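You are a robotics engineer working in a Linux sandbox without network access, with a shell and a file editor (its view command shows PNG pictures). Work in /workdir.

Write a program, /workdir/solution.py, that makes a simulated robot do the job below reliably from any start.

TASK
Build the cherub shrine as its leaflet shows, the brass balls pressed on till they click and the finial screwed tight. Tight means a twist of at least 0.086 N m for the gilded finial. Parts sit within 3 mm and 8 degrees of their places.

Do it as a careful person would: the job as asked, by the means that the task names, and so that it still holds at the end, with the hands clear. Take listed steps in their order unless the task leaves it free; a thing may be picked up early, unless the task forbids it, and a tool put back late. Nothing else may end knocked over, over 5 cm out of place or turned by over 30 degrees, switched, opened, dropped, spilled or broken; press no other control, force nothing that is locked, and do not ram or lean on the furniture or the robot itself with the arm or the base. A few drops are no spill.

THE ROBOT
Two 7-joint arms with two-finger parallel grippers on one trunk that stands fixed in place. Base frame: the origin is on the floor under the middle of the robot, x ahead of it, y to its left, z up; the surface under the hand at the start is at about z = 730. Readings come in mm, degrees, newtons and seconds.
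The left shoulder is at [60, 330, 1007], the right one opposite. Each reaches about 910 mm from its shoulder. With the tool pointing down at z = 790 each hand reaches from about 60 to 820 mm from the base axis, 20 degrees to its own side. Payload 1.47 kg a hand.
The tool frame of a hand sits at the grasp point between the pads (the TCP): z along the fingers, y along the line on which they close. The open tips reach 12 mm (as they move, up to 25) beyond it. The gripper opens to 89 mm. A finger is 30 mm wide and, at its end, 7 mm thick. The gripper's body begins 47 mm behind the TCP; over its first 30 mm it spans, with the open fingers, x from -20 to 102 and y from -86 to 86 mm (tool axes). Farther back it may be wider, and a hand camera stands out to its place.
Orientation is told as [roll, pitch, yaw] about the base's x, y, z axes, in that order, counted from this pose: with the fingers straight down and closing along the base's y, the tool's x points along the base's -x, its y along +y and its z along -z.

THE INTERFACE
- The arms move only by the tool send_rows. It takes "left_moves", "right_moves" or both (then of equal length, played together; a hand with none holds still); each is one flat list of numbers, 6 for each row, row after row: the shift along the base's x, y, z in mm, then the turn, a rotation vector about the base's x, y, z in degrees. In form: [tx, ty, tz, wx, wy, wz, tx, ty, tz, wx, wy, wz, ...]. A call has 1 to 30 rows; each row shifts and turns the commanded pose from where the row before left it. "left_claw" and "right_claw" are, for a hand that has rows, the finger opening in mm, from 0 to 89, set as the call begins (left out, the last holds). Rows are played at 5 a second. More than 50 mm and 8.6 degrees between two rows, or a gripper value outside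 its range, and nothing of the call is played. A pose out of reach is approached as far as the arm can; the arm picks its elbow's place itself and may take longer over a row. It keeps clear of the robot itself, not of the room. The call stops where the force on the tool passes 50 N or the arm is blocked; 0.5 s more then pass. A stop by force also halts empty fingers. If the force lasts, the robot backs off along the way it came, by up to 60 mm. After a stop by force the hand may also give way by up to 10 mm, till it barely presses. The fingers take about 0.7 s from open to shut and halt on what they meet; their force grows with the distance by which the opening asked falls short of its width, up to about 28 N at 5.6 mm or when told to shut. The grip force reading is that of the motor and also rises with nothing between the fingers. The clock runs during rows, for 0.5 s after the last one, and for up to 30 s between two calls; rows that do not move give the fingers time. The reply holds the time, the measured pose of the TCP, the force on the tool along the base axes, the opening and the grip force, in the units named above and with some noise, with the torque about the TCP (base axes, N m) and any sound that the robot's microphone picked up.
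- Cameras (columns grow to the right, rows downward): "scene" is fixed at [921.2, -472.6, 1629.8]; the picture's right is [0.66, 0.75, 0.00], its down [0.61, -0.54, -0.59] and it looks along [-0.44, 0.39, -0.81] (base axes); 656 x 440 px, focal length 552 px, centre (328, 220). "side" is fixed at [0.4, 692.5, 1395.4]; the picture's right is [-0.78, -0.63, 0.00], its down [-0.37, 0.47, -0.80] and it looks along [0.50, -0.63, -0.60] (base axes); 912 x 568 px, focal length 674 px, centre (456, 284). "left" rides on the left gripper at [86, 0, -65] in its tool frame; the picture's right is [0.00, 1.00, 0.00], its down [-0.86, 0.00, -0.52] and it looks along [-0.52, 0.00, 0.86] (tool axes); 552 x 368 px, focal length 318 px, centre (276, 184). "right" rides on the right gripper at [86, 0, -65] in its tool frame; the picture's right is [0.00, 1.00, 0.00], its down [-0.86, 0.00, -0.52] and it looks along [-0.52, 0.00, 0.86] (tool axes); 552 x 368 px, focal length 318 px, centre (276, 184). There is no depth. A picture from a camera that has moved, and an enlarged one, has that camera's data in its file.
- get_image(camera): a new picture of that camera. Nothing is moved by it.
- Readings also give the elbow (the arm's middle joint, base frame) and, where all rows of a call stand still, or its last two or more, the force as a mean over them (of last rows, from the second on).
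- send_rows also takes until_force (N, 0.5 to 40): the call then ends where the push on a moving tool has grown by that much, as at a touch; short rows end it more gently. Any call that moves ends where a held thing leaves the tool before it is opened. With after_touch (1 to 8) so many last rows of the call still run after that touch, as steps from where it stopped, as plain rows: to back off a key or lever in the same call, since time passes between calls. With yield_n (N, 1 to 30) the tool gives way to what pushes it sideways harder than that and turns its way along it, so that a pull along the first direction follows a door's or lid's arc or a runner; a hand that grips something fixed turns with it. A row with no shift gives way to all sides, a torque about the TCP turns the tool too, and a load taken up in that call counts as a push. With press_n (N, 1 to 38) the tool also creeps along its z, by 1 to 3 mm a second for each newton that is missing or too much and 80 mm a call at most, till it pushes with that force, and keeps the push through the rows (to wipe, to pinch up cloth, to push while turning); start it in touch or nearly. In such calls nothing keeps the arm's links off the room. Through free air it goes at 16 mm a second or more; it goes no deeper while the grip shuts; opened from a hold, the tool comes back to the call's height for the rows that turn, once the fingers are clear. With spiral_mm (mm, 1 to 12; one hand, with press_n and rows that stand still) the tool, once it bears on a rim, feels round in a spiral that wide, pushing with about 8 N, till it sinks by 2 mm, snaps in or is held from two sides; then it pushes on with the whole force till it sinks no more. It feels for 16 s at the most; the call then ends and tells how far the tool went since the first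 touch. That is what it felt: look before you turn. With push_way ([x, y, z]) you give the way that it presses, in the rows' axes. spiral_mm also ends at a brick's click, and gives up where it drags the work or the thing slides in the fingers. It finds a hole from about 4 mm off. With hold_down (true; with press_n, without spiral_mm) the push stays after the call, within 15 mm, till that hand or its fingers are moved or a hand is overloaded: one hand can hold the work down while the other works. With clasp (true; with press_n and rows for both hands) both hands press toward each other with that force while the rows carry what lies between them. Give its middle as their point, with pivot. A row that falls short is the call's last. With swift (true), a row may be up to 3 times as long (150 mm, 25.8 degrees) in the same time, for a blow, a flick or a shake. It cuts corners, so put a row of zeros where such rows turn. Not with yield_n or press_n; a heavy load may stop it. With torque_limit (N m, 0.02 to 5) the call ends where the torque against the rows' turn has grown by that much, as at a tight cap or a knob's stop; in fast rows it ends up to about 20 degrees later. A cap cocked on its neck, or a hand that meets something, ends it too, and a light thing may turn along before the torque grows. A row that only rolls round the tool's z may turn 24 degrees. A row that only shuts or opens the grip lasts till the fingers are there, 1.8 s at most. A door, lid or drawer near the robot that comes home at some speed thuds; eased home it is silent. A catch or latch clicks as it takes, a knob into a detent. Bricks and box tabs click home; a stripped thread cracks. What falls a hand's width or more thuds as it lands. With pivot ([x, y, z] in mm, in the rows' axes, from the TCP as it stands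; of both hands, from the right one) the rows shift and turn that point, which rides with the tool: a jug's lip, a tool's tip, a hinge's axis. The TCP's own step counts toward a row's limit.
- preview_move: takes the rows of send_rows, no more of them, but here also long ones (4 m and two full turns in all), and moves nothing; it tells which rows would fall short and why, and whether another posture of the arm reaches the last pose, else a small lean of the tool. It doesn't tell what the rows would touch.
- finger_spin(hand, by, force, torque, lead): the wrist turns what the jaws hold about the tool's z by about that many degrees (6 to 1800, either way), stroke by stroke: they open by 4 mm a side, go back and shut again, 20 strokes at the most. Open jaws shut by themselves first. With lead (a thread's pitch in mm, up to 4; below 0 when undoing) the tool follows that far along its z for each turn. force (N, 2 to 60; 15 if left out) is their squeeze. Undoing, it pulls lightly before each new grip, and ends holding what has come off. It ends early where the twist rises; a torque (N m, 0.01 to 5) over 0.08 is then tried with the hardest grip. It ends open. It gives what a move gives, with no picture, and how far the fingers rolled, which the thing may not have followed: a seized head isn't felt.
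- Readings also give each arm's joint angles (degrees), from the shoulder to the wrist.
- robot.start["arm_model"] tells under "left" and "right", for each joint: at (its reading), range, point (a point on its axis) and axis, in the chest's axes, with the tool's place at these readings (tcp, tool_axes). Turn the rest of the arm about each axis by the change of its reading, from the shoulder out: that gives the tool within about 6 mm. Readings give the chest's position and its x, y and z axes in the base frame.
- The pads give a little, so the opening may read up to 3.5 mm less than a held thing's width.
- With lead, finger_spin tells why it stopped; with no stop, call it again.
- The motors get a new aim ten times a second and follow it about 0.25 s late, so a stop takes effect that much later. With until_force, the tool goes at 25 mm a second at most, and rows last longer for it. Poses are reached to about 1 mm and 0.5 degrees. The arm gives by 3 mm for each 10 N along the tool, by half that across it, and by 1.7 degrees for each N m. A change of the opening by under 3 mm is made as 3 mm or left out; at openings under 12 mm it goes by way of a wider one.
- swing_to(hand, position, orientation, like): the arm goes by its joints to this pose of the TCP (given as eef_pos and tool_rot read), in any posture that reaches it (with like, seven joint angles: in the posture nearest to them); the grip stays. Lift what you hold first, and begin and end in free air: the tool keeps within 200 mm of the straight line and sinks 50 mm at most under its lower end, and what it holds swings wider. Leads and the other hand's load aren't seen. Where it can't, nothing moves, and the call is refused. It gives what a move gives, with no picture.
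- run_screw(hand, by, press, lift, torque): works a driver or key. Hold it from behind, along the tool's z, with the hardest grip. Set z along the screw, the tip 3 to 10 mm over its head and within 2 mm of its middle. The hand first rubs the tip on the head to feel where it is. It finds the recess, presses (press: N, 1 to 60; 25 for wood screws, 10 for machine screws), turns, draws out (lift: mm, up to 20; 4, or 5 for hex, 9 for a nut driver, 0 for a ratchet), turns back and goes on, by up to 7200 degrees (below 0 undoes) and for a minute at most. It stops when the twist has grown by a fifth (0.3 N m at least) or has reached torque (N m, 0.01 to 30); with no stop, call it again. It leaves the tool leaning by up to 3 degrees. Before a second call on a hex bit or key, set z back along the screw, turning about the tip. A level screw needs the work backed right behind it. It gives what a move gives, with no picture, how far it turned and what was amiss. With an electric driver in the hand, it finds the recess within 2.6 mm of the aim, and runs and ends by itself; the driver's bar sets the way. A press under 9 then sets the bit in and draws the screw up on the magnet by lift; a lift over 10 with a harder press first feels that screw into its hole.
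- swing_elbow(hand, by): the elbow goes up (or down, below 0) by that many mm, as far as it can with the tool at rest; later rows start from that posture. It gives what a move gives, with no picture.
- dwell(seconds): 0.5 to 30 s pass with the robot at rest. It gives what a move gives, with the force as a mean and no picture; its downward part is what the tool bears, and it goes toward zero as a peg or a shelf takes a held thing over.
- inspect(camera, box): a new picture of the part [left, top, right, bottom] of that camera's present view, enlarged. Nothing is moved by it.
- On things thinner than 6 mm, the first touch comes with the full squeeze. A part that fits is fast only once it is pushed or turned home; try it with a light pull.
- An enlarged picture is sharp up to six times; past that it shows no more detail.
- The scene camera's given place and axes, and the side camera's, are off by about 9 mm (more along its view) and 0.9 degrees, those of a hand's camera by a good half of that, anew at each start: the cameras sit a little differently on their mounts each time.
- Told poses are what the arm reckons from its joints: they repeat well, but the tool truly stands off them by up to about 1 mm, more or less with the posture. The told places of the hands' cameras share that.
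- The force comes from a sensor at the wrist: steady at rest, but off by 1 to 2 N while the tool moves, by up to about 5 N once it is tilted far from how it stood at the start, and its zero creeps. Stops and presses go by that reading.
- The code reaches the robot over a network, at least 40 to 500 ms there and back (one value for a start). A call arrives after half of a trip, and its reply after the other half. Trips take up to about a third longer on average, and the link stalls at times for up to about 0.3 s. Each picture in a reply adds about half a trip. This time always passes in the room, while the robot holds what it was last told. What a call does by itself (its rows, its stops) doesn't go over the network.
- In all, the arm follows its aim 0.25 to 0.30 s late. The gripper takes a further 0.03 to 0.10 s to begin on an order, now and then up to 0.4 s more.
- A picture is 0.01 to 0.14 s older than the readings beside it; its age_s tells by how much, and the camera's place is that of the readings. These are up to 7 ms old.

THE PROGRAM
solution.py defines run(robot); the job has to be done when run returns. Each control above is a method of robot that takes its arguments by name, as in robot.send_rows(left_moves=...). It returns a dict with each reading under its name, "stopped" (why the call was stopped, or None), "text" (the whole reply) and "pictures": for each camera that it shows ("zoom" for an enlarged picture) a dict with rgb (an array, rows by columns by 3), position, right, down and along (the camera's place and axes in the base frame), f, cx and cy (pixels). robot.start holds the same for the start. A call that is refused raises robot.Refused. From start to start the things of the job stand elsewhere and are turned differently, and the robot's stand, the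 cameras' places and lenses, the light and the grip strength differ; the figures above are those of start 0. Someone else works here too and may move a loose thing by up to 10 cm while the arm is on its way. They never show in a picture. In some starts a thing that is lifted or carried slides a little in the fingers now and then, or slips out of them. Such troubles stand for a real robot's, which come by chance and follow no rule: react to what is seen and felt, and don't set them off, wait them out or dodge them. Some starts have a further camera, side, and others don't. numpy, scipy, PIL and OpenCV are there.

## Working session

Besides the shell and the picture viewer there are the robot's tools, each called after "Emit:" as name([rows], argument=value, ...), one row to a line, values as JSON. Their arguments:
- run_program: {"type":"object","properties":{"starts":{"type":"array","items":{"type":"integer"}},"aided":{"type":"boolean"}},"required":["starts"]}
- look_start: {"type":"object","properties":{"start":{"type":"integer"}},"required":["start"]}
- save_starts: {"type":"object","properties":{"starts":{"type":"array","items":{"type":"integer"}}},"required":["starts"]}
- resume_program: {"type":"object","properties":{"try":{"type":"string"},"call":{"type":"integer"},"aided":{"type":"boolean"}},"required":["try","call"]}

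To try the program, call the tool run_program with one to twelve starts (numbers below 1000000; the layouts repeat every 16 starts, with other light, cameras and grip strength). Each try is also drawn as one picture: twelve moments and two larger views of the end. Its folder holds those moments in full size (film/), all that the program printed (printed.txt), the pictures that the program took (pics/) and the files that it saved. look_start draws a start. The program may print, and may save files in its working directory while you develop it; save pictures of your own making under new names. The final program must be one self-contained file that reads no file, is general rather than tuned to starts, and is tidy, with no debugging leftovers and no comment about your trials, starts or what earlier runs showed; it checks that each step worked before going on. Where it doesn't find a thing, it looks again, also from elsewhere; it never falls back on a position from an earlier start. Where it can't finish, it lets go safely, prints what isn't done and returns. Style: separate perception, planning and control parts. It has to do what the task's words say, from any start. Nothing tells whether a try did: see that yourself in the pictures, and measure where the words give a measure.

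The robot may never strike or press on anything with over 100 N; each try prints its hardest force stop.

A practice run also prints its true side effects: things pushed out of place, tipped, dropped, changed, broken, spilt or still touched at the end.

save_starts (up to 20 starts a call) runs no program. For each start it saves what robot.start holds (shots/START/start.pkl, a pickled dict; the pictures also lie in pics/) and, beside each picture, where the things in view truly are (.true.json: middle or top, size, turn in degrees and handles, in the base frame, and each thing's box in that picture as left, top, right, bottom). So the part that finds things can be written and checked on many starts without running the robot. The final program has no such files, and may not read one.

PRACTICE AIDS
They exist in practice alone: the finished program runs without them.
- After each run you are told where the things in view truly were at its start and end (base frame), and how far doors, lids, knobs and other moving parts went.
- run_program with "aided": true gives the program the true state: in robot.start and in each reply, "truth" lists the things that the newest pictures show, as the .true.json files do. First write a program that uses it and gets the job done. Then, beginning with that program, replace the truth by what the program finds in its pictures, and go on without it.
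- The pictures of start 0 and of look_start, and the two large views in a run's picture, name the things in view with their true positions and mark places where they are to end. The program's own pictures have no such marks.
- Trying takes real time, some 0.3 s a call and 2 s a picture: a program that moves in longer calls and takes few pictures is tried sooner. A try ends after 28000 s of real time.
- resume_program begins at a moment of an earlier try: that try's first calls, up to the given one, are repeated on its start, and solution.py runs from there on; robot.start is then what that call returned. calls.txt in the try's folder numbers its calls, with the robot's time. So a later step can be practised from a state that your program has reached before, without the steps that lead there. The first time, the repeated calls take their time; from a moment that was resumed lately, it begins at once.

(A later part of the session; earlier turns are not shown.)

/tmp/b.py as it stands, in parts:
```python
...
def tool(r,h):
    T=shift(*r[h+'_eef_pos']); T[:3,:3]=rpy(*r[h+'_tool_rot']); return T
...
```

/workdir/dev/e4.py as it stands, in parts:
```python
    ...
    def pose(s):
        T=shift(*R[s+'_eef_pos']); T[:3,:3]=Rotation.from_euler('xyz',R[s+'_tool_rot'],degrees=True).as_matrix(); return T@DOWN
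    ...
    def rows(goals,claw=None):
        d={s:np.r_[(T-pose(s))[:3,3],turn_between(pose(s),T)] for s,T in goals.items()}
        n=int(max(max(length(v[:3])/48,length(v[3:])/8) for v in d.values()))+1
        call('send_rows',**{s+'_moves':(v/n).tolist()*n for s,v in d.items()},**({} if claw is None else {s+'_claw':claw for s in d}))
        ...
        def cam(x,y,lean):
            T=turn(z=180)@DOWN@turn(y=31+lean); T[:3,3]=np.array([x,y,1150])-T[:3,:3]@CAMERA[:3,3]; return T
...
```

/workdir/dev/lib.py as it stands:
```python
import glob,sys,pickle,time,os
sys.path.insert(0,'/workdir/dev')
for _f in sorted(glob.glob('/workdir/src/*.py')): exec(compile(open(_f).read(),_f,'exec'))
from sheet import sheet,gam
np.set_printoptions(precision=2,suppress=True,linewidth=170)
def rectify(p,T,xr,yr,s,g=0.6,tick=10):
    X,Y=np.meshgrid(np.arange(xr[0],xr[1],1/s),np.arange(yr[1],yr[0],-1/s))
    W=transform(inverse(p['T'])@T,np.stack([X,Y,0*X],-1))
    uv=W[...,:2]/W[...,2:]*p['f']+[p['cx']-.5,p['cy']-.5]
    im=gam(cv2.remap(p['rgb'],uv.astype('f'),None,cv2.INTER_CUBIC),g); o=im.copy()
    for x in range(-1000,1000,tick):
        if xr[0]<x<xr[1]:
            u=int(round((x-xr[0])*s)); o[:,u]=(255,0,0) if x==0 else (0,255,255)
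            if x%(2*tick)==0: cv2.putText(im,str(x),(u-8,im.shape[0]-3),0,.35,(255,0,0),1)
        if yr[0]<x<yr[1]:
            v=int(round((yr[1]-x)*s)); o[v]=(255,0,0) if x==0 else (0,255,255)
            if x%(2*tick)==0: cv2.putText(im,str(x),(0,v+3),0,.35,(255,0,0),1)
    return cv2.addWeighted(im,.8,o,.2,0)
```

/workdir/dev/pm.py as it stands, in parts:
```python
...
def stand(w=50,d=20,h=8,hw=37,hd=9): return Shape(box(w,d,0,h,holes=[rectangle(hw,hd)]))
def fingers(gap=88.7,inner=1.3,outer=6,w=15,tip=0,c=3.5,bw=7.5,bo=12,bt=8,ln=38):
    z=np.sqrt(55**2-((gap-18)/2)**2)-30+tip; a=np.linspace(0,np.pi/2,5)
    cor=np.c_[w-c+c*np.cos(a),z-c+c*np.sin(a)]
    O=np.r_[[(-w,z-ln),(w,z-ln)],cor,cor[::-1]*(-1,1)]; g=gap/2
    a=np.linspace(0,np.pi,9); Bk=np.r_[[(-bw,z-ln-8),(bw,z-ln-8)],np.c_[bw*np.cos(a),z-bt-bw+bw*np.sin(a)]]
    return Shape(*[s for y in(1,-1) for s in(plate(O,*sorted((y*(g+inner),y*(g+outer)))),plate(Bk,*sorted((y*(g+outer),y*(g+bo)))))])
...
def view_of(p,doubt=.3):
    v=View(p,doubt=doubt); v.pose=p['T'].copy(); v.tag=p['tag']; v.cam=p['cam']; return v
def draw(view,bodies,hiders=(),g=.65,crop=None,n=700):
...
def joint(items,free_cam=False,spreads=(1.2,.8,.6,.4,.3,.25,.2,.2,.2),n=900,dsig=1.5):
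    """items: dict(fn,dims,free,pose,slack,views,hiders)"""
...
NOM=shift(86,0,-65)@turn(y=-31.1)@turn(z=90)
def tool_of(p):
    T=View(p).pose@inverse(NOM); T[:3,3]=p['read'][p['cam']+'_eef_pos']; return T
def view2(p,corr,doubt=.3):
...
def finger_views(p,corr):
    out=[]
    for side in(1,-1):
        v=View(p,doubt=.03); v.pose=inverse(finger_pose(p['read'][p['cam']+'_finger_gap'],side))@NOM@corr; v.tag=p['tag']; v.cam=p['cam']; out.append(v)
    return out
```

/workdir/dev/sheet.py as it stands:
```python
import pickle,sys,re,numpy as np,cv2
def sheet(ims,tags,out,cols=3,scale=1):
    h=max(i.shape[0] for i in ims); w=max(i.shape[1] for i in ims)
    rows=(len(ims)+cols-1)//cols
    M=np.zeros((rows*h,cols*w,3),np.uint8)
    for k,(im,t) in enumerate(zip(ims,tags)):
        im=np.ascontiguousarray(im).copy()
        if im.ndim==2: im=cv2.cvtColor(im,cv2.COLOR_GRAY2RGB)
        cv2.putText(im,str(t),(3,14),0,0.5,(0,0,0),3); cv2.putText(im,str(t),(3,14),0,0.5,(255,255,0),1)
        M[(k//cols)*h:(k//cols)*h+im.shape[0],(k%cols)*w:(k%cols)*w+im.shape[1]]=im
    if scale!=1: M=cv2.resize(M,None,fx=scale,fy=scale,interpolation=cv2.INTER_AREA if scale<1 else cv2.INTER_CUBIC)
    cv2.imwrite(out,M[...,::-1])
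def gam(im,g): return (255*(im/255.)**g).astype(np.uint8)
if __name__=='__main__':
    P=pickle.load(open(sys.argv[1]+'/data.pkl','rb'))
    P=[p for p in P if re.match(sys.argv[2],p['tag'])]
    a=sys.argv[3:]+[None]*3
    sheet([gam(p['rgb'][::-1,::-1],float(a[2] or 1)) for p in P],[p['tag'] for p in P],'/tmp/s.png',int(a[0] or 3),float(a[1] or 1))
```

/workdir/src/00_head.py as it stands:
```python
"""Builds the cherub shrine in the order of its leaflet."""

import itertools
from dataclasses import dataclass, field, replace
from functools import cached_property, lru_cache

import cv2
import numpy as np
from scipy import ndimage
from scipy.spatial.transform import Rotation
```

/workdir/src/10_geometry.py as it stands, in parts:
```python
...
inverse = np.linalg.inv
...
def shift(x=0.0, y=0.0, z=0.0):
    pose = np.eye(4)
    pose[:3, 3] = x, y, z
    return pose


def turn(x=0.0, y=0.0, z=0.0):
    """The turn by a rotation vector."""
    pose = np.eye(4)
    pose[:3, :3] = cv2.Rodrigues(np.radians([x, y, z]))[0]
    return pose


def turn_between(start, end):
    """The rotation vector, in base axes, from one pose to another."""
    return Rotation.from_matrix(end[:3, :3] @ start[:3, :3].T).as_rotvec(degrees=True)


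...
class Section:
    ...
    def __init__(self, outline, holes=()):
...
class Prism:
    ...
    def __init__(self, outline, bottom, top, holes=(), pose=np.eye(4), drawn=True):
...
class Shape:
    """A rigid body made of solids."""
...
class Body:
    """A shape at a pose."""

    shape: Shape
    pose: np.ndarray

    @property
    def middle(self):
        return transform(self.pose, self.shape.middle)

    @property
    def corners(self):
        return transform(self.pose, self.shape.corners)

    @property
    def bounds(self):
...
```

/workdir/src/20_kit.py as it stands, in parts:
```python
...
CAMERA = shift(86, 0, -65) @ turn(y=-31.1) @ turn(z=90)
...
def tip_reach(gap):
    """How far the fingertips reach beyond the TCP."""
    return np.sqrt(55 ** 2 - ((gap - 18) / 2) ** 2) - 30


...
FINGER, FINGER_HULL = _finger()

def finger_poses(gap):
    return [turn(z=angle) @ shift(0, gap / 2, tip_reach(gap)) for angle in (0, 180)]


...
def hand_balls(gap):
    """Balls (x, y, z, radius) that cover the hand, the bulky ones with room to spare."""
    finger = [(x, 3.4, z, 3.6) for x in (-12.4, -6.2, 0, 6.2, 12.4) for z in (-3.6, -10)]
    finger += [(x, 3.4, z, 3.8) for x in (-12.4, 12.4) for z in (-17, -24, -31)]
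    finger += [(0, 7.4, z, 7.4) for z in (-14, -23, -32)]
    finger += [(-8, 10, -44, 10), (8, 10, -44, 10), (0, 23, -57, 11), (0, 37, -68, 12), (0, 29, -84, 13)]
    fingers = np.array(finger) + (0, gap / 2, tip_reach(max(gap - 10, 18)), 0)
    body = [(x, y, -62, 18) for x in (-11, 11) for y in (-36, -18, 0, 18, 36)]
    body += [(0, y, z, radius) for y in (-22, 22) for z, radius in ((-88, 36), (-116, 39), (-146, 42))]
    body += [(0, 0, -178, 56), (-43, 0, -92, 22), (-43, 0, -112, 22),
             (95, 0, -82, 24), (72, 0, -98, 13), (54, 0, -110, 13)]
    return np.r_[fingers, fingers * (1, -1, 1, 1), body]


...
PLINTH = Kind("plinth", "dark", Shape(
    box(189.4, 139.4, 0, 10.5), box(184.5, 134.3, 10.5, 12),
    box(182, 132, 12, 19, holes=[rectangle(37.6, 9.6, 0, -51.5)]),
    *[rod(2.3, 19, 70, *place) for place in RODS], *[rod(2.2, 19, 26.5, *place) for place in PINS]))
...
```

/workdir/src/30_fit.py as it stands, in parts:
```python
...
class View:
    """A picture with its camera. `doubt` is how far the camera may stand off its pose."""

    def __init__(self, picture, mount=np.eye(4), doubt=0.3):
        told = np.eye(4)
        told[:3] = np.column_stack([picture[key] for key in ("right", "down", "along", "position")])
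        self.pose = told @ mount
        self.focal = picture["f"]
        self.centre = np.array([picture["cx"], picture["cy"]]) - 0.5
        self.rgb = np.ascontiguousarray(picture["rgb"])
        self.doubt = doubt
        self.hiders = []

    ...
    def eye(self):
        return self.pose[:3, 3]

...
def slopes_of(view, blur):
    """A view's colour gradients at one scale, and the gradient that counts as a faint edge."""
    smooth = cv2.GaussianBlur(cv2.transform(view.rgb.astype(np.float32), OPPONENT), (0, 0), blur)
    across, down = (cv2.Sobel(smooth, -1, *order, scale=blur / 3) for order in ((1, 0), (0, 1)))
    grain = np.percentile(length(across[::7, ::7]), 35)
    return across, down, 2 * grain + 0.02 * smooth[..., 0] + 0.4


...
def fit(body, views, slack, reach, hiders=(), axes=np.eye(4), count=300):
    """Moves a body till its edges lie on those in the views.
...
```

Emit:
run_program(starts=[17,18,21,22,23,25,26,27,28,29,30,31], aided=true)

```text
start 17: the program ran to its end; ended at 106 s after 82 calls; force stops 0; side effects: none; picture: runs/007_start17/film.png
truly, at the start (base frame, mm): black plinth middle [525.0, 50.0, 777.0], turned -90.0 degrees; turned leg middle [539.0, 387.0, 757.0], turned -4.0 degrees; turned leg middle [440.0, 404.0, 757.0], turned -154.0 degrees; turned leg middle [372.0, 104.0, 757.0], turned -66.0 degrees; turned leg middle [573.0, 212.0, 757.0], turned -30.0 degrees; black deck middle [446.0, 289.0, 757.0], turned 10.0 degrees; gilded timer case middle [634.0, 394.0, 816.0], turned 62.0 degrees; cherub panel middle [617.0, -250.0, 807.0], turned -90.0 degrees; resin wing middle [610.0, -122.0, 775.0], turned -90.0 degrees; candle cup middle [611.0, -346.0, 742.0], turned 98.0 degrees;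 little candle middle [346.0, -170.0, 766.0], turned -178.0 degrees; resin wing middle [540.0, -122.0, 775.0], turned -90.0 degrees; candle cup middle [391.0, -1.0, 753.0], turned 172.0 degrees; little candle middle [466.0, -137.0, 766.0], turned 149.0 degrees; halo cog middle [632.0, 161.0, 748.0], turned 159.0 degrees; oval medallion middle [540.0, -240.0, 764.0], turned -90.0 degrees
truly, at the end (base frame, mm): black plinth middle [525.0, 50.0, 777.0], turned -90.0 degrees; turned leg middle [539.0, 387.0, 757.0], turned -4.0 degrees; turned leg middle [440.0, 404.0, 757.0], turned -154.0 degrees; turned leg middle [372.0, 104.0, 757.0], turned -66.0 degrees; turned leg middle [573.0, 212.0, 757.0], turned -30.0 degrees; black deck middle [446.0, 289.0, 757.0], turned 10.0 degrees; gilded timer case middle [634.0, 394.0, 816.0], turned 62.0 degrees; cherub panel middle [617.0, -250.0, 807.0], turned -90.0 degrees; resin wing middle [610.0, -122.0, 775.0], turned -90.0 degrees; candle cup middle [611.0, -346.0, 742.0], turned 98.0 degrees; little candle middle [346.0, -170.0, 766.0], turned -178.0 degrees; resin wing middle [540.0, -122.0, 775.0], turned -90.0 degrees; candle cup middle [391.0, -1.0, 753.0], turned 172.0 degrees; little candle middle [466.0, -137.0, 766.0], turned 149.0 degrees; halo cog middle [632.0, 161.0, 748.0], turned 159.0 degrees; oval medallion middle [540.0, -240.0, 764.0], turned -90.0 degrees
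real 125.64382982254028 105.4

start 18: the program ran to its end; ended at 98 s after 82 calls; force stops 0; side effects: none; picture: runs/007_start18/film.png
truly, at the start (base frame, mm): black plinth middle [475.0, -100.0, 777.0], turned -90.0 degrees; turned leg middle [342.0, -36.0, 757.0], turned -154.0 degrees; turned leg middle [429.0, 247.0, 757.0], turned -162.0 degrees; turned leg middle [289.0, -44.0, 757.0], turned 175.0 degrees; turned leg middle [309.0, 305.0, 740.0], turned -7.0 degrees; black deck middle [324.0, 97.0, 757.0], turned 175.0 degrees; gilded timer case middle [599.0, 206.0, 816.0], turned 100.0 degrees; cherub panel middle [567.0, -400.0, 807.0], turned -90.0 degrees; resin wing middle [560.0, -272.0, 775.0], turned -90.0 degrees; candle cup middle [448.0, -504.0, 742.0], turned 99.0 degrees; little candle middle [333.0, -378.0, 766.0], turned -18.0 degrees; resin wing middle [490.0, -272.0, 775.0], turned -90.0 degrees; candle cup middle [629.0, -446.0, 742.0], turned 32.0 degrees; little candle middle [341.0, -101.0, 766.0], turned 8.0 degrees; halo cog middle [354.0, 244.0, 748.0], turned 175.0 degrees; oval medallion middle [490.0, -390.0, 764.0], turned -90.0 degrees
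truly, at the end (base frame, mm): black plinth middle [475.0, -100.0, 777.0], turned -90.0 degrees; turned leg middle [342.0, -36.0, 757.0], turned -154.0 degrees; turned leg middle [429.0, 247.0, 757.0], turned -162.0 degrees; turned leg middle [289.0, -44.0, 757.0], turned 175.0 degrees; turned leg middle [309.0, 305.0, 740.0], turned -7.0 degrees; black deck middle [324.0, 97.0, 757.0], turned 175.0 degrees; gilded timer case middle [599.0, 206.0, 816.0], turned 100.0 degrees; cherub panel middle [567.0, -400.0, 807.0], turned -90.0 degrees; resin wing middle [560.0, -272.0, 775.0], turned -90.0 degrees; candle cup middle [448.0, -504.0, 742.0], turned 99.0 degrees; little candle middle [333.0, -378.0, 766.0], turned -18.0 degrees; resin wing middle [490.0, -272.0, 775.0], turned -90.0 degrees; candle cup middle [629.0, -446.0, 742.0], turned 32.0 degrees; little candle middle [341.0, -101.0, 766.0], turned 8.0 degrees; halo cog middle [354.0, 244.0, 748.0], turned 175.0 degrees; oval medallion middle [490.0, -390.0, 764.0], turned -90.0 degrees
real 122.8902907371521 97.7

start 21: the program ran to its end; ended at 94 s after 82 calls; force stops 0; side effects: none; picture: runs/007_start21/film.png
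truly, at the start (base frame, mm): black plinth middle [606.0, 28.0, 777.0], turned -10.0 degrees; turned leg middle [703.0, 243.0, 757.0], turned -168.0 degrees; turned leg middle [696.0, 197.0, 757.0], turned -44.0 degrees; turned leg middle [450.0, 99.0, 757.0], turned 73.0 degrees; turned leg middle [397.0, 408.0, 757.0], turned 30.0 degrees; black deck middle [513.0, 308.0, 757.0], turned -15.0 degrees; gilded timer case middle [591.0, 540.0, 755.0], turned -174.0 degrees; cherub panel middle [667.0, -250.0, 807.0], turned -90.0 degrees; resin wing middle [660.0, -122.0, 775.0], turned -90.0 degrees; candle cup middle [418.0, -37.0, 753.0], turned 135.0 degrees; little candle middle [558.0, -82.0, 766.0], turned 56.0 degrees; resin wing middle [590.0, -122.0, 775.0], turned -90.0 degrees; candle cup middle [426.0, 35.0, 753.0], turned -63.0 degrees; little candle middle [602.0, -293.0, 766.0], turned 7.0 degrees; halo cog middle [377.0, 177.0, 748.0], turned 85.0 degrees; oval medallion middle [590.0, -240.0, 764.0], turned -90.0 degrees
truly, at the end (base frame, mm): black plinth middle [606.0, 28.0, 777.0], turned -10.0 degrees; turned leg middle [703.0, 243.0, 757.0], turned -168.0 degrees; turned leg middle [696.0, 197.0, 757.0], turned -44.0 degrees; turned leg middle [450.0, 99.0, 757.0], turned 73.0 degrees; turned leg middle [397.0, 408.0, 757.0], turned 30.0 degrees; black deck middle [513.0, 308.0, 757.0], turned -15.0 degrees; gilded timer case middle [591.0, 540.0, 755.0], turned -174.0 degrees; cherub panel middle [667.0, -250.0, 807.0], turned -90.0 degrees; resin wing middle [660.0, -122.0, 775.0], turned -90.0 degrees; candle cup middle [418.0, -37.0, 753.0], turned 135.0 degrees; little candle middle [558.0, -82.0, 766.0], turned 56.0 degrees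; resin wing middle [590.0, -122.0, 775.0], turned -90.0 degrees; candle cup middle [426.0, 35.0, 753.0], turned -63.0 degrees; little candle middle [602.0, -293.0, 766.0], turned 7.0 degrees; halo cog middle [377.0, 177.0, 748.0], turned 85.0 degrees; oval medallion middle [590.0, -240.0, 764.0], turned -90.0 degrees
real 118.61773180961609 94.2

start 22: the program ran to its end; ended at 86 s after 82 calls; force stops 0; side effects: none; picture: runs/007_start22/film.png
truly, at the start (base frame, mm): black plinth middle [525.0, -48.0, 777.0], turned -91.0 degrees; turned leg middle [333.0, 286.0, 757.0], turned 115.0 degrees; turned leg middle [558.0, 356.0, 740.0], turned 177.0 degrees; turned leg middle [347.0, 239.0, 757.0], turned 64.0 degrees; turned leg middle [374.0, -33.0, 757.0], turned 125.0 degrees; black deck middle [483.0, 178.0, 757.0], turned -91.0 degrees; gilded timer case middle [592.0, 182.0, 816.0], turned -107.0 degrees; cherub panel middle [613.0, -349.0, 807.0], turned -91.0 degrees; resin wing middle [608.0, -221.0, 775.0], turned -91.0 degrees; candle cup middle [411.0, -294.0, 753.0], turned -134.0 degrees; little candle middle [626.0, -98.0, 766.0], turned 28.0 degrees; resin wing middle [538.0, -220.0, 775.0], turned -91.0 degrees; candle cup middle [410.0, -219.0, 753.0], turned -13.0 degrees; little candle middle [574.0, -167.0, 766.0], turned 63.0 degrees; halo cog middle [476.0, 315.0, 748.0], turned -142.0 degrees; oval medallion middle [536.0, -338.0, 764.0], turned -91.0 degrees
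truly, at the end (base frame, mm): black plinth middle [525.0, -48.0, 777.0], turned -91.0 degrees; turned leg middle [333.0, 286.0, 757.0], turned 115.0 degrees; turned leg middle [558.0, 356.0, 740.0], turned 177.0 degrees; turned leg middle [347.0, 239.0, 757.0], turned 64.0 degrees; turned leg middle [374.0, -33.0, 757.0], turned 125.0 degrees; black deck middle [483.0, 178.0, 757.0], turned -91.0 degrees; gilded timer case middle [592.0, 182.0, 816.0], turned -107.0 degrees; cherub panel middle [613.0, -349.0, 807.0], turned -91.0 degrees; resin wing middle [608.0, -221.0, 775.0], turned -91.0 degrees; candle cup middle [411.0, -294.0, 753.0], turned -134.0 degrees; little candle middle [626.0, -98.0, 766.0], turned 28.0 degrees; resin wing middle [538.0, -220.0, 775.0], turned -91.0 degrees; candle cup middle [410.0, -219.0, 753.0], turned -13.0 degrees; little candle middle [574.0, -167.0, 766.0], turned 63.0 degrees; halo cog middle [476.0, 315.0, 748.0], turned -142.0 degrees; oval medallion middle [536.0, -338.0, 764.0], turned -91.0 degrees
real 112.73026037216187 86.4

start 23: the program ran to its end; ended at 88 s after 82 calls; force stops 0; side effects: none; picture: runs/007_start23/film.png
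truly, at the start (base frame, mm): black plinth middle [475.0, -50.0, 777.0], turned -90.0 degrees; turned leg middle [330.0, 239.0, 757.0], turned 88.0 degrees; turned leg middle [564.0, 105.0, 757.0], turned 173.0 degrees; turned leg middle [496.0, 349.0, 740.0], turned -6.0 degrees; turned leg middle [297.0, 96.0, 757.0], turned 22.0 degrees; black deck middle [430.0, 175.0, 757.0], turned -90.0 degrees; gilded timer case middle [573.0, 281.0, 816.0], turned -73.0 degrees; cherub panel middle [567.0, -350.0, 807.0], turned -90.0 degrees; resin wing middle [560.0, -222.0, 775.0], turned -90.0 degrees; candle cup middle [541.0, -451.0, 742.0], turned -177.0 degrees; little candle middle [345.0, -238.0, 766.0], turned 34.0 degrees; resin wing middle [490.0, -222.0, 775.0], turned -90.0 degrees; candle cup middle [368.0, -434.0, 742.0], turned -140.0 degrees; little candle middle [438.0, -453.0, 737.0], turned 0.0 degrees; halo cog middle [590.0, -22.0, 748.0], turned -173.0 degrees; oval medallion middle [490.0, -340.0, 764.0], turned -90.0 degrees
truly, at the end (base frame, mm): black plinth middle [475.0, -50.0, 777.0], turned -90.0 degrees; turned leg middle [330.0, 239.0, 757.0], turned 88.0 degrees; turned leg middle [564.0, 105.0, 757.0], turned 173.0 degrees; turned leg middle [496.0, 349.0, 740.0], turned -6.0 degrees; turned leg middle [297.0, 96.0, 757.0], turned 22.0 degrees; black deck middle [430.0, 175.0, 757.0], turned -90.0 degrees; gilded timer case middle [573.0, 281.0, 816.0], turned -73.0 degrees; cherub panel middle [567.0, -350.0, 807.0], turned -90.0 degrees; resin wing middle [560.0, -222.0, 775.0], turned -90.0 degrees; candle cup middle [541.0, -451.0, 742.0], turned -177.0 degrees; little candle middle [345.0, -238.0, 766.0], turned 34.0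 degrees; resin wing middle [490.0, -222.0, 775.0], turned -90.0 degrees; candle cup middle [368.0, -434.0, 742.0], turned -140.0 degrees; little candle middle [438.0, -453.0, 737.0], turned 0.0 degrees; halo cog middle [590.0, -22.0, 748.0], turned -173.0 degrees; oval medallion middle [490.0, -340.0, 764.0], turned -90.0 degrees
real 113.23013520240784 87.5

start 25: the program ran to its end; ended at 79 s after 82 calls; force stops 0; side effects: none; picture: runs/007_start25/film.png
truly, at the start (base frame, mm): black plinth middle [475.0, 100.0, 777.0], turned -90.0 degrees; turned leg middle [287.0, 330.0, 757.0], turned 112.0 degrees; turned leg middle [588.0, 251.0, 757.0], turned 100.0 degrees; turned leg middle [374.0, 138.0, 757.0], turned 167.0 degrees; turned leg middle [303.0, 282.0, 757.0], turned -13.0 degrees; black deck middle [430.0, 325.0, 757.0], turned -90.0 degrees; gilded timer case middle [592.0, 445.0, 816.0], turned 135.0 degrees; cherub panel middle [567.0, -200.0, 807.0], turned -90.0 degrees; resin wing middle [560.0, -72.0, 775.0], turned -90.0 degrees; candle cup middle [302.0, -75.0, 753.0], turned -76.0 degrees; little candle middle [586.0, -27.0, 766.0], turned -40.0 degrees; resin wing middle [490.0, -72.0, 775.0], turned -90.0 degrees; candle cup middle [331.0, -208.0, 753.0], turned -112.0 degrees; little candle middle [540.0, -291.0, 754.0], turned 121.0 degrees; halo cog middle [532.0, 322.0, 748.0], turned 119.0 degrees; oval medallion middle [490.0, -190.0, 764.0], turned -90.0 degrees
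truly, at the end (base frame, mm): black plinth middle [475.0, 100.0, 777.0], turned -90.0 degrees; turned leg middle [287.0, 330.0, 757.0], turned 112.0 degrees; turned leg middle [588.0, 251.0, 757.0], turned 100.0 degrees; turned leg middle [374.0, 138.0, 757.0], turned 167.0 degrees; turned leg middle [303.0, 282.0, 757.0], turned -13.0 degrees; black deck middle [430.0, 325.0, 757.0], turned -90.0 degrees; gilded timer case middle [592.0, 445.0, 816.0], turned 135.0 degrees; cherub panel middle [567.0, -200.0, 807.0], turned -90.0 degrees; resin wing middle [560.0, -72.0, 775.0], turned -90.0 degrees; candle cup middle [302.0, -75.0, 753.0], turned -76.0 degrees; little candle middle [586.0, -27.0, 766.0], turned -40.0 degrees; resin wing middle [490.0, -72.0, 775.0], turned -90.0 degrees; candle cup middle [331.0, -208.0, 753.0], turned -112.0 degrees; little candle middle [540.0, -291.0, 754.0], turned 121.0 degrees; halo cog middle [532.0, 322.0, 748.0], turned 119.0 degrees; oval medallion middle [490.0, -190.0, 764.0], turned -90.0 degrees
real 106.39802885055542 79.2

start 26: the program ran to its end; ended at 79 s after 82 calls; force stops 0; side effects: none; picture: runs/007_start26/film.png
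truly, at the start (base frame, mm): black plinth middle [478.0, 3.0, 777.0], turned -89.0 degrees; turned leg middle [358.0, 223.0, 757.0], turned -79.0 degrees; turned leg middle [355.0, 51.0, 757.0], turned -64.0 degrees; turned leg middle [636.0, 138.0, 757.0], turned -80.0 degrees; turned leg middle [440.0, 342.0, 757.0], turned 12.0 degrees; black deck middle [480.0, 225.0, 757.0], turned -90.0 degrees; gilded timer case middle [579.0, 489.0, 755.0], turned 179.0 degrees; cherub panel middle [617.0, -300.0, 807.0], turned -90.0 degrees; resin wing middle [610.0, -172.0, 775.0], turned -90.0 degrees; candle cup middle [502.0, -172.0, 753.0], turned -95.0 degrees; little candle middle [378.0, -97.0, 766.0], turned -50.0 degrees; resin wing middle [540.0, -172.0, 775.0], turned -90.0 degrees; candle cup middle [644.0, -211.0, 753.0], turned 81.0 degrees; little candle middle [570.0, -290.0, 766.0], turned -105.0 degrees; halo cog middle [590.0, 160.0, 748.0], turned -90.0 degrees; oval medallion middle [540.0, -290.0, 764.0], turned -90.0 degrees
truly, at the end (base frame, mm): black plinth middle [478.0, 3.0, 777.0], turned -89.0 degrees; turned leg middle [358.0, 223.0, 757.0], turned -79.0 degrees; turned leg middle [355.0, 51.0, 757.0], turned -64.0 degrees; turned leg middle [636.0, 138.0, 757.0], turned -80.0 degrees; turned leg middle [440.0, 342.0, 757.0], turned 12.0 degrees; black deck middle [480.0, 225.0, 757.0], turned -90.0 degrees; gilded timer case middle [579.0, 489.0, 755.0], turned 179.0 degrees; cherub panel middle [617.0, -300.0, 807.0], turned -90.0 degrees; resin wing middle [610.0, -172.0, 775.0], turned -90.0 degrees; candle cup middle [502.0, -172.0, 753.0], turned -95.0 degrees; little candle middle [378.0, -97.0, 766.0], turned -50.0 degrees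; resin wing middle [540.0, -172.0, 775.0], turned -90.0 degrees; candle cup middle [644.0, -211.0, 753.0], turned 81.0 degrees; little candle middle [570.0, -290.0, 766.0], turned -105.0 degrees; halo cog middle [590.0, 160.0, 748.0], turned -90.0 degrees; oval medallion middle [540.0, -290.0, 764.0], turned -90.0 degrees
real 100.87778854370117 78.5

start 27: the program ran to its end; ended at 115 s after 82 calls; force stops 0; side effects: none; picture: runs/007_start27/film.png
truly, at the start (base frame, mm): black plinth middle [475.0, 100.0, 777.0], turned -90.0 degrees; turned leg middle [385.0, 435.0, 757.0], turned -176.0 degrees; turned leg middle [237.0, 340.0, 740.0], turned -90.0 degrees; turned leg middle [242.0, 248.0, 740.0], turned 88.0 degrees; turned leg middle [239.0, 389.0, 740.0], turned 91.0 degrees; black deck middle [430.0, 325.0, 757.0], turned -90.0 degrees; gilded timer case middle [598.0, 467.0, 816.0], turned 172.0 degrees; cherub panel middle [567.0, -200.0, 807.0], turned -90.0 degrees; resin wing middle [560.0, -72.0, 775.0], turned -90.0 degrees; candle cup middle [301.0, -103.0, 753.0], turned -31.0 degrees; little candle middle [582.0, 41.0, 766.0], turned -28.0 degrees; resin wing middle [490.0, -72.0, 775.0], turned -90.0 degrees; candle cup middle [307.0, -234.0, 753.0], turned -174.0 degrees; little candle middle [452.0, -293.0, 754.0], turned -83.0 degrees; halo cog middle [562.0, 260.0, 748.0], turned -94.0 degrees; oval medallion middle [490.0, -190.0, 764.0], turned -90.0 degrees
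truly, at the end (base frame, mm): black plinth middle [475.0, 100.0, 777.0], turned -90.0 degrees; turned leg middle [385.0, 435.0, 757.0], turned -176.0 degrees; turned leg middle [237.0, 340.0, 740.0], turned -90.0 degrees; turned leg middle [242.0, 248.0, 740.0], turned 88.0 degrees; turned leg middle [239.0, 389.0, 740.0], turned 91.0 degrees; black deck middle [430.0, 325.0, 757.0], turned -90.0 degrees; gilded timer case middle [598.0, 467.0, 816.0], turned 172.0 degrees; cherub panel middle [567.0, -200.0, 807.0], turned -90.0 degrees; resin wing middle [560.0, -72.0, 775.0], turned -90.0 degrees; candle cup middle [301.0, -103.0, 753.0], turned -31.0 degrees; little candle middle [582.0, 41.0, 766.0], turned -28.0 degrees; resin wing middle [490.0, -72.0, 775.0], turned -90.0 degrees; candle cup middle [307.0, -234.0, 753.0], turned -174.0 degrees; little candle middle [452.0, -293.0, 754.0], turned -83.0 degrees; halo cog middle [562.0, 260.0, 748.0], turned -94.0 degrees; oval medallion middle [490.0, -190.0, 764.0], turned -90.0 degrees
real 135.606383562088 114.6

start 28: the program ran to its end; ended at 113 s after 82 calls; force stops 0; side effects: none; picture: runs/007_start28/film.png
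truly, at the start (base frame, mm): black plinth middle [448.0, 87.0, 777.0], turned -5.0 degrees; turned leg middle [349.0, 365.0, 757.0], turned -173.0 degrees; turned leg middle [327.0, 278.0, 757.0], turned 174.0 degrees; turned leg middle [288.0, 210.0, 740.0], turned -86.0 degrees; turned leg middle [409.0, 303.0, 757.0], turned -117.0 degrees; black deck middle [480.0, 325.0, 757.0], turned -90.0 degrees; gilded timer case middle [657.0, 385.0, 816.0], turned 145.0 degrees; cherub panel middle [617.0, -200.0, 807.0], turned -90.0 degrees; resin wing middle [610.0, -72.0, 775.0], turned -90.0 degrees; candle cup middle [377.0, -168.0, 753.0], turned -142.0 degrees; little candle middle [606.0, -300.0, 737.0], turned 180.0 degrees; resin wing middle [540.0, -72.0, 775.0], turned -90.0 degrees; candle cup middle [551.0, -313.0, 742.0], turned -176.0 degrees; little candle middle [607.0, -9.0, 766.0], turned -117.0 degrees; halo cog middle [603.0, 265.0, 748.0], turned -78.0 degrees; oval medallion middle [540.0, -190.0, 764.0], turned -90.0 degrees
truly, at the end (base frame, mm): black plinth middle [448.0, 87.0, 777.0], turned -5.0 degrees; turned leg middle [349.0, 365.0, 757.0], turned -173.0 degrees; turned leg middle [327.0, 278.0, 757.0], turned 174.0 degrees; turned leg middle [288.0, 210.0, 740.0], turned -86.0 degrees; turned leg middle [409.0, 303.0, 757.0], turned -117.0 degrees; black deck middle [480.0, 325.0, 757.0], turned -90.0 degrees; gilded timer case middle [657.0, 385.0, 816.0], turned 145.0 degrees; cherub panel middle [617.0, -200.0, 807.0], turned -90.0 degrees; resin wing middle [610.0, -72.0, 775.0], turned -90.0 degrees; candle cup middle [377.0, -168.0, 753.0], turned -142.0 degrees; little candle middle [606.0, -300.0, 737.0], turned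 180.0 degrees; resin wing middle [540.0, -72.0, 775.0], turned -90.0 degrees; candle cup middle [551.0, -313.0, 742.0], turned -176.0 degrees; little candle middle [607.0, -9.0, 766.0], turned -117.0 degrees; halo cog middle [603.0, 265.0, 748.0], turned -78.0 degrees; oval medallion middle [540.0, -190.0, 764.0], turned -90.0 degrees
real 140.8302071094513 113.3

start 29: the program ran to its end; ended at 109 s after 82 calls; force stops 0; side effects: none; picture: runs/007_start29/film.png
truly, at the start (base frame, mm): black plinth middle [537.0, 29.0, 777.0], turned 2.0 degrees; turned leg middle [578.0, 132.0, 757.0], turned -45.0 degrees; turned leg middle [393.0, 157.0, 757.0], turned -33.0 degrees; turned leg middle [501.0, 404.0, 757.0], turned 73.0 degrees; turned leg middle [299.0, 237.0, 741.0], turned -85.0 degrees; black deck middle [480.0, 275.0, 757.0], turned -90.0 degrees; gilded timer case middle [615.0, 384.0, 816.0], turned 11.0 degrees; cherub panel middle [617.0, -250.0, 807.0], turned -90.0 degrees; resin wing middle [610.0, -122.0, 775.0], turned -90.0 degrees; candle cup middle [350.0, -353.0, 742.0], turned 1.0 degrees; little candle middle [369.0, 23.0, 766.0], turned -167.0 degrees; resin wing middle [540.0, -122.0, 775.0], turned -90.0 degrees; candle cup middle [628.0, -348.0, 741.0], turned 0.0 degrees; little candle middle [506.0, -312.0, 766.0], turned 64.0 degrees; halo cog middle [634.0, 167.0, 748.0], turned 44.0 degrees; oval medallion middle [540.0, -240.0, 764.0], turned -90.0 degrees
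truly, at the end (base frame, mm): black plinth middle [537.0, 29.0, 777.0], turned 2.0 degrees; turned leg middle [578.0, 132.0, 757.0], turned -45.0 degrees; turned leg middle [393.0, 157.0, 757.0], turned -33.0 degrees; turned leg middle [501.0, 404.0, 757.0], turned 73.0 degrees; turned leg middle [299.0, 237.0, 741.0], turned -85.0 degrees; black deck middle [480.0, 275.0, 757.0], turned -90.0 degrees; gilded timer case middle [615.0, 384.0, 816.0], turned 11.0 degrees; cherub panel middle [617.0, -250.0, 807.0], turned -90.0 degrees; resin wing middle [610.0, -122.0, 775.0], turned -90.0 degrees; candle cup middle [350.0, -353.0, 742.0], turned 1.0 degrees; little candle middle [369.0, 23.0, 766.0], turned -167.0 degrees; resin wing middle [540.0, -122.0, 775.0], turned -90.0 degrees; candle cup middle [628.0, -348.0, 741.0], turned 0.0 degrees; little candle middle [506.0, -312.0, 766.0], turned 64.0 degrees; halo cog middle [634.0, 167.0, 748.0], turned 44.0 degrees; oval medallion middle [540.0, -240.0, 764.0], turned -90.0 degrees
real 134.30603575706482 108.4

start 30: the program ran to its end; ended at 93 s after 82 calls; force stops 0; side effects: none; picture: runs/007_start30/film.png
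truly, at the start (base frame, mm): black plinth middle [396.0, 18.0, 777.0], turned 13.0 degrees; turned leg middle [564.0, 194.0, 757.0], turned -23.0 degrees; turned leg middle [355.0, 306.0, 757.0], turned -47.0 degrees; turned leg middle [339.0, 156.0, 757.0], turned -133.0 degrees; turned leg middle [427.0, 145.0, 757.0], turned -96.0 degrees; black deck middle [514.0, 337.0, 757.0], turned 93.0 degrees; gilded timer case middle [602.0, 335.0, 816.0], turned -90.0 degrees; cherub panel middle [617.0, -250.0, 807.0], turned -90.0 degrees; resin wing middle [610.0, -122.0, 775.0], turned -90.0 degrees; candle cup middle [421.0, -338.0, 742.0], turned -45.0 degrees; little candle middle [478.0, -360.0, 754.0], turned 18.0 degrees; resin wing middle [540.0, -122.0, 775.0], turned -90.0 degrees; candle cup middle [642.0, -34.0, 753.0], turned 92.0 degrees; little candle middle [532.0, -179.0, 766.0], turned 89.0 degrees; halo cog middle [612.0, 145.0, 748.0], turned 159.0 degrees; oval medallion middle [540.0, -240.0, 764.0], turned -90.0 degrees
truly, at the end (base frame, mm): black plinth middle [396.0, 18.0, 777.0], turned 13.0 degrees; turned leg middle [564.0, 194.0, 757.0], turned -23.0 degrees; turned leg middle [355.0, 306.0, 757.0], turned -47.0 degrees; turned leg middle [339.0, 156.0, 757.0], turned -133.0 degrees; turned leg middle [427.0, 145.0, 757.0], turned -96.0 degrees; black deck middle [514.0, 337.0, 757.0], turned 93.0 degrees; gilded timer case middle [602.0, 335.0, 816.0], turned -90.0 degrees; cherub panel middle [617.0, -250.0, 807.0], turned -90.0 degrees; resin wing middle [610.0, -122.0, 775.0], turned -90.0 degrees; candle cup middle [421.0, -338.0, 742.0], turned -45.0 degrees; little candle middle [478.0, -360.0, 754.0], turned 18.0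 degrees; resin wing middle [540.0, -122.0, 775.0], turned -90.0 degrees; candle cup middle [642.0, -34.0, 753.0], turned 92.0 degrees; little candle middle [532.0, -179.0, 766.0], turned 89.0 degrees; halo cog middle [612.0, 145.0, 748.0], turned 159.0 degrees; oval medallion middle [540.0, -240.0, 764.0], turned -90.0 degrees
real 117.23463845252991 93.3

start 31: the program ran to its end; ended at 115 s after 82 calls; force stops 0; side effects: none; picture: runs/007_start31/film.png
truly, at the start (base frame, mm): black plinth middle [487.0, -61.0, 777.0], turned 180.0 degrees; turned leg middle [334.0, 126.0, 740.0], turned 90.0 degrees; turned leg middle [344.0, 76.0, 740.0], turned 88.0 degrees; turned leg middle [435.0, 236.0, 757.0], turned 141.0 degrees; turned leg middle [551.0, 363.0, 740.0], turned -2.0 degrees; black deck middle [530.0, 175.0, 757.0], turned -90.0 degrees; gilded timer case middle [684.0, 276.0, 816.0], turned -22.0 degrees; cherub panel middle [667.0, -350.0, 807.0], turned -90.0 degrees; resin wing middle [660.0, -222.0, 775.0], turned -90.0 degrees; candle cup middle [652.0, -435.0, 742.0], turned -84.0 degrees; little candle middle [507.0, -449.0, 737.0], turned 0.0 degrees; resin wing middle [590.0, -222.0, 775.0], turned -90.0 degrees; candle cup middle [405.0, -262.0, 753.0], turned 88.0 degrees; little candle middle [463.0, -380.0, 766.0], turned -149.0 degrees; halo cog middle [640.0, 110.0, 748.0], turned -90.0 degrees; oval medallion middle [590.0, -340.0, 764.0], turned -90.0 degrees
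truly, at the end (base frame, mm): black plinth middle [487.0, -61.0, 777.0], turned 180.0 degrees; turned leg middle [334.0, 126.0, 740.0], turned 90.0 degrees; turned leg middle [344.0, 76.0, 740.0], turned 88.0 degrees; turned leg middle [435.0, 236.0, 757.0], turned 141.0 degrees; turned leg middle [551.0, 363.0, 740.0], turned -2.0 degrees; black deck middle [530.0, 175.0, 757.0], turned -90.0 degrees; gilded timer case middle [684.0, 276.0, 816.0], turned -22.0 degrees; cherub panel middle [667.0, -350.0, 807.0], turned -90.0 degrees; resin wing middle [660.0, -222.0, 775.0], turned -90.0 degrees; candle cup middle [652.0, -435.0, 742.0], turned -84.0 degrees; little candle middle [507.0, -449.0, 737.0], turned 0.0 degrees; resin wing middle [590.0, -222.0, 775.0], turned -90.0 degrees; candle cup middle [405.0, -262.0, 753.0], turned 88.0 degrees; little candle middle [463.0, -380.0, 766.0], turned -149.0 degrees; halo cog middle [640.0, 110.0, 748.0], turned -90.0 degrees; oval medallion middle [590.0, -340.0, 764.0], turned -90.0 degrees
real 140.50286221504211 114.9
```

```bash
cd /workdir
python3 - <<'E'
p='/workdir/src/10_geometry.py'; s=open(p).read()
s+='''

def joined(bodies):
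    """One shape made of several bodies."""
    solids = []
    for body in bodies:
        for solid in map(copy.copy, body.shape.solids):
            solid.pose = body.pose @ solid.pose
            solid.into = inverse(solid.pose)
            solids.append(solid)
    return Shape(*solids)
'''
open(p,'w').write(s)
p='/workdir/src/00_head.py'; s=open(p).read()
open(p,'w').write(s.replace("import itertools","import copy\nimport itertools"))
p='/workdir/src/20_kit.py'; s=open(p).read()
s=s.replace('''def finger_poses(gap):
    return [turn(z=angle) @ shift(0, gap / 2, tip_reach(gap)) for angle in (0, 180)]
''','''def fingers(gap, tool=np.eye(4), shape=FINGER_HULL):
    return [Body(shape, tool @ turn(z=angle) @ shift(0, gap / 2, tip_reach(gap))) for angle in (0, 180)]
''').replace("fingers = np.array(finger)","finger = np.array(finger)").replace("np.r_[fingers, fingers *","np.r_[finger, finger *")
open(p,'w').write(s)
p='/workdir/src/30_fit.py'; s=open(p).read()
a=s.index("    def __init__(self, picture, mount"); b=s.index("    @property\n    def eye")
s=s[:a]+'''    def __init__(self, picture, pose, hiders=(), doubt=0.3):
        self.pose, self.hiders, self.doubt = pose, list(hiders), doubt
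        self.focal = picture["f"]
        self.centre = np.array([picture["cx"], picture["cy"]]) - 0.5
        self.rgb = np.ascontiguousarray(picture["rgb"])

'''+s[b:]
open(p,'w').write(s)
p='/workdir/dev/pm.py'; s=open(p).read()
s=s.replace("View(p,doubt=","View(p,told(p),doubt=").replace("View(p).pose","told(p)")
s=s.replace("def fingers(","def oldfingers(")
open(p,'w').write(s)
E
cat >> dev/lib.py <<'E'
def told(p):
    T=np.eye(4); T[:3]=np.column_stack([p[k] for k in("right","down","along","position")]); return T
def vec(T): return np.r_[T[:3,3],turn_between(np.eye(4),T)]
def mat(x): return shift(*x[:3])@turn(*x[3:])
def load(s): return pickle.load(open(glob.glob(f'/workdir/runs/00[67]_start{s}/data.pkl')[0],'rb'))
def mkview(p,mount):
    T=told(p)@inverse(CAMERA); T[:3,3]=p['read'][p['cam']+'_eef_pos']
    v=View(p,T@mount,fingers(p['read'][p['cam']+'_finger_gap'],T)); v.tool=T; v.tag=p['tag']; v.cam=p['cam']; return v
E
cd dev; cat > /tmp/a.py <<'E'
from lib import *
M={};rows=[];dif=[]
for s in range(16,32):
    D=load(s); tp=[t for t in D['truth'] if 'plinth' in t['name']][0]; T0=shift(*tp['centre'][:2],742)@turn(z=tp['yaw'])
    for cam in('left','right'):
        cs=[];sup=[]
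        for p in D['pics']:
            if p['cam']==cam and p['tag'].startswith('fing'):
                v=View(p,CAMERA,doubt=0); sh=joined(fingers(p['read'][cam+'_finger_gap'],shape=FINGER)); T=np.eye(4)
                for reach in(5,2,.4): f=fit(Body(sh,T),[v],[3,3,3,.6,.6,.6],reach); T=f.pose
                cs.append(vec(T)); sup.append(f.support)
        M[s,cam]=inverse(mat(np.mean(cs,0)))@CAMERA; dif.append(cs[0]-cs[1])
        V=[mkview(p,M[s,cam]) for p in D['pics'] if p['cam']==cam and p['tag'].startswith('pl')]
        E=[];ps=[]
        for v in V:
            v.doubt=0; f=fit(Body(PLINTH.shape,T0),[v],[3,3,3,0,0,1],2); E.append(np.r_[f.pose[:3,3]-T0[:3,3],turn_between(T0,f.pose)[2]]); ps.append(f.support)
        E=np.array(E); et=np.array([(e[:3]-np.r_[E[:,:2].mean(0),0])@v.tool[:3,:3] for e,v in zip(E,V)])
        rows.append(et.mean(0))
        print(s,cam[0],np.mean(cs,0),np.array(sup),'tool err',et.mean(0),'sd',et.std(0),'world',E.mean(0),'%.2f'%min(ps))
print(np.mean(rows,0),np.std(rows,0),np.mean(dif,0),np.std(dif,0))
pickle.dump(M,open('mounts.pkl','wb'))
E
time python3 - < /tmp/a.py
```

```text
16 l [-5.86  1.54  1.82  0.11 -0.43  0.1 ] [0.66 0.7 ] tool err [-0.09 -0.2   1.24] sd [0.33 0.2  0.38] world [ 0.13 -0.21 -1.24 -0.01] 0.59
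16 r [ 0.03  0.21 -5.37  0.23 -0.47 -0.3 ] [0.68 0.76] tool err [-0.3  -0.17 -0.05] sd [0.4  0.29 0.46] world [ 0.09 -0.23  0.05 -0.01] 0.62
17 l [-3.53  1.68  9.3  -0.32  0.24  0.25] [0.68 0.79] tool err [-1.04  0.12  0.75] sd [0.16 0.1  0.16] world [-0.26 -0.39 -0.75  0.02] 0.67
17 r [-0.82 -3.81  1.11  0.53  0.25 -0.36] [0.71 0.77] tool err [-0.35 -0.14  0.51] sd [0.71 0.34 0.48] world [ 0.34  0.48 -0.51 -0.02] 0.64
18 l [ 2.88  1.37 -1.09  0.14 -0.28 -0.05] [0.7  0.74] tool err [-0.3  -0.1   0.51] sd [0.46 0.28 0.34] world [ 0.53  0.12 -0.51 -0.07] 0.69
18 r [ 0.56 -3.18  3.86  0.22 -0.48  0.18] [0.71 0.81] tool err [-0.74 -0.11  0.84] sd [0.27 0.07 0.16] world [ 0.2   0.05 -0.84 -0.03] 0.69
19 l [ 1.15 -1.34  5.39  0.4  -0.44  0.16] [0.72 0.77] tool err [-0.5   0.01  0.54] sd [0.61 0.43 0.42] world [ 0.16  0.65 -0.53 -0.09] 0.65
19 r [-7.51  3.38  7.52 -0.94  0.16 -0.02] [0.73 0.78] tool err [-1.11 -0.27  1.18] sd [0.17 0.14 0.12] world [-0.34  0.5  -1.18 -0.04] 0.63
20 l [ 5.72 -3.27 -9.65  0.04  0.09 -0.21] [0.7  0.74] tool err [-0.42  0.08  0.9 ] sd [0.23 0.13 0.21] world [ 0.03 -0.12 -0.9   0.14] 0.69
20 r [ 5.01 -2.83  0.17 -0.21 -0.    0.  ] [0.72 0.81] tool err [-0.54 -0.13  1.18] sd [0.2  0.17 0.31] world [ 0.03  0.81 -1.18  0.21] 0.73
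21 l [-1.15 -5.37  2.52  0.02  0.21 -0.29] [0.69 0.76] tool err [-0.89 -0.22  0.78] sd [0.12 0.11 0.55] world [-0.43 -0.19 -0.77 -0.01] 0.68
21 r [ 0.91  5.26 -4.93  0.32 -0.01 -0.64] [0.68 0.73] tool err [-0.52 -0.35  1.03] sd [0.04 0.08 0.46] world [-0.69  0.   -1.03  0.14] 0.68
22 l [-8.74  0.31 -6.29  0.34  0.06  0.14] [0.74 0.78] tool err [-0.63 -0.04  1.38] sd [0.11 0.06 0.24] world [ 0.34  0.41 -1.38  0.2 ] 0.63
22 r [ 7.03  5.48  0.21 -0.12  0.09  0.29] [0.72 0.78] tool err [-0.88 -0.2   1.54] sd [0.25 0.15 0.27] world [-0.46  0.21 -1.54  0.15] 0.64
23 l [ 0.05 -3.26 -0.5   0.52 -0.14  0.09] [0.65 0.73] tool err [-0.32  0.08  0.82] sd [0.71 0.36 0.4 ] world [-0.13  0.56 -0.82  0.06] 0.63
23 r [ 1.55 -2.01 -6.16  0.08  0.14  0.21] [0.66 0.74] tool err [-0.85  0.01  0.26] sd [0.15 0.12 0.36] world [ 0.07  0.06 -0.26  0.09] 0.71
24 l [ 1.52  1.32 -5.17 -0.64 -0.57 -0.58] [0.69 0.72] tool err [-0.72  0.07  1.87] sd [0.19 0.18 0.16] world [-0.84 -0.58 -1.87 -0.29] 0.66
24 r [ 7.87  1.75 -3.92 -0.19  0.53 -0.08] [0.68 0.78] tool err [-0.51 -0.07  1.31] sd [0.27 0.26 0.26] world [-0.31 -0.24 -1.31 -0.28] 0.70
25 l [ 1.68  1.28 -7.61 -0.13 -0.31  0.02] [0.75 0.81] tool err [-0.29 -0.02  0.25] sd [0.69 0.23 0.49] world [-0.07  0.22 -0.25 -0.01] 0.69
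25 r [  4.02   5.43 -11.04   0.75  -0.4   -0.11] [0.75 0.75] tool err [ 0.2  -0.14 -0.08] sd [0.64 0.41 0.57] world [-0.04 -0.    0.08 -0.07] 0.67
26 l [1.8  4.64 0.79 0.37 0.14 0.23] [0.71 0.73] tool err [-0.86  0.12  1.88] sd [0.12 0.08 0.11] world [-0.19  0.91 -1.88  0.4 ] 0.65
26 r [ 2.09 -0.51 -2.76 -0.24  0.17  0.03] [0.68 0.77] tool err [-0.86 -0.13  0.06] sd [0.24 0.21 0.37] world [-0.16  0.76 -0.06  0.47] 0.72
27 l [  0.73   3.36 -10.45   0.07   0.08   0.06] [0.68 0.7 ] tool err [0.44 0.13 1.02] sd [0.7  0.35 0.64] world [-0.37  0.58 -1.02 -0.03] 0.67
27 r [-1.53  3.07  3.8  -0.15 -0.21 -0.19] [0.72 0.78] tool err [-0.92 -0.29  1.25] sd [0.08 0.07 0.1 ] world [-0.04  0.23 -1.24 -0.01] 0.69
28 l [ 1.16 -0.18 -2.06  0.14  0.    0.05] [0.71 0.73] tool err [-0.76  0.07 -0.11] sd [0.12 0.12 0.47] world [0.61 0.58 0.11 0.48] 0.71
28 r [ 1.21  0.8   2.26 -0.73  0.06  0.14] [0.71 0.82] tool err [-0.84 -0.41  0.74] sd [0.11 0.12 0.41] world [-0.26  0.64 -0.74  0.32] 0.69
29 l [-4.91 -0.18  5.01  0.55  0.45 -0.02] [0.67 0.75] tool err [-0.57  0.04  1.11] sd [0.1  0.13 0.23] world [ 0.31 -0.02 -1.11  0.13] 0.65
29 r [-1.1  -2.65 -1.33 -0.62 -0.61 -0.24] [0.68 0.76] tool err [-0.81 -0.24 -0.11] sd [0.06 0.12 0.45] world [0.87 0.8  0.11 0.03] 0.66
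30 l [-0.93  5.93 -2.11  0.14  0.15  0.72] [0.72 0.74] tool err [-0.96  0.06  1.14] sd [0.06 0.08 0.1 ] world [ 0.18 -0.01 -1.14 -0.5 ] 0.68
30 r [ 1.83 -0.98 -3.27 -0.34 -0.45  0.09] [0.63 0.73] tool err [-0.52 -0.09  1.52] sd [0.04 0.04 0.23] world [-0.39 -0.26 -1.52 -0.44] 0.67
31 l [-1.36  3.3  -2.45 -0.36  0.12  0.4 ] [0.77 0.82] tool err [-0.73  0.12  0.77] sd [0.14 0.13 0.49] world [-0.19  0.6  -0.77 -0.11] 0.65
31 r [ 3.77  2.19  3.94  0.02 -0.42  0.07] [0.68 0.77] tool err [-0.83 -0.06  1.45] sd [0.22 0.25 0.53] world [-0.27  0.46 -1.45 -0.17] 0.63
[-0.59 -0.08  0.86] [0.34 0.14 0.55] [-0.63 -0.    0.62 -0.    0.13 -0.03] [0.15 0.04 0.16 0.07 0.13 0.06]
real	0m5.438s
user	0m5.402s
sys	0m0.174s
```

```bash
cd /workdir/dev; cat > /tmp/b.py <<'E'
from pm import *
M=pickle.load(open('mounts.pkl','rb')); V=[]
for s in range(16,32):
    for p in load(s)['pics']:
        if p['tag'].startswith('fing'):
            for v in finger_views(p,inverse(NOM)@M[s,p['cam']]): v.cam=f'{s}{p["cam"]}'; v.doubt=.02; V.append(v)
import lib; lib.slopes_of=lru_cache(200)(lib.slopes_of.__wrapped__)
it=dict(fn=finger,pose=np.eye(4),slack=[0,0,0,0,0,0],views=V,fix='tip bc c',dims=dict(c=4,pc=2.5,mid=1.8,outer=6.85,w=16,pw=14.5,pt=-1.15,bw=7.7,bo=13.85,bt=-7.4,ln=-39.7,pl=-38))
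c=joint([it],n=300,free_cam=True,spreads=(.3,.2,.15,.15,.15,.15,.15,.15,.15))
sheet([draw(v,[it['body']],crop=(520,440),g=.45) for v in (V[0],V[4],V[14])],range(6),'/tmp/s.png',3)
E
time python3 - < /tmp/b.py
```

```text
finger [-0.  0.  0.] yaw -0.00 tilt 0.00 sup 0.70 inner=0.21 mid=2.00 outer=7.16 w=16.05 pw=14.72 pt=-1.33 pc=2.68 pl=-38.74 bw=7.68 bo=14.28 bt=-7.61 ln=-40.12
drift rms [0.   0.01 0.  ]
real	0m4.744s
user	0m4.318s
sys	0m0.642s
```

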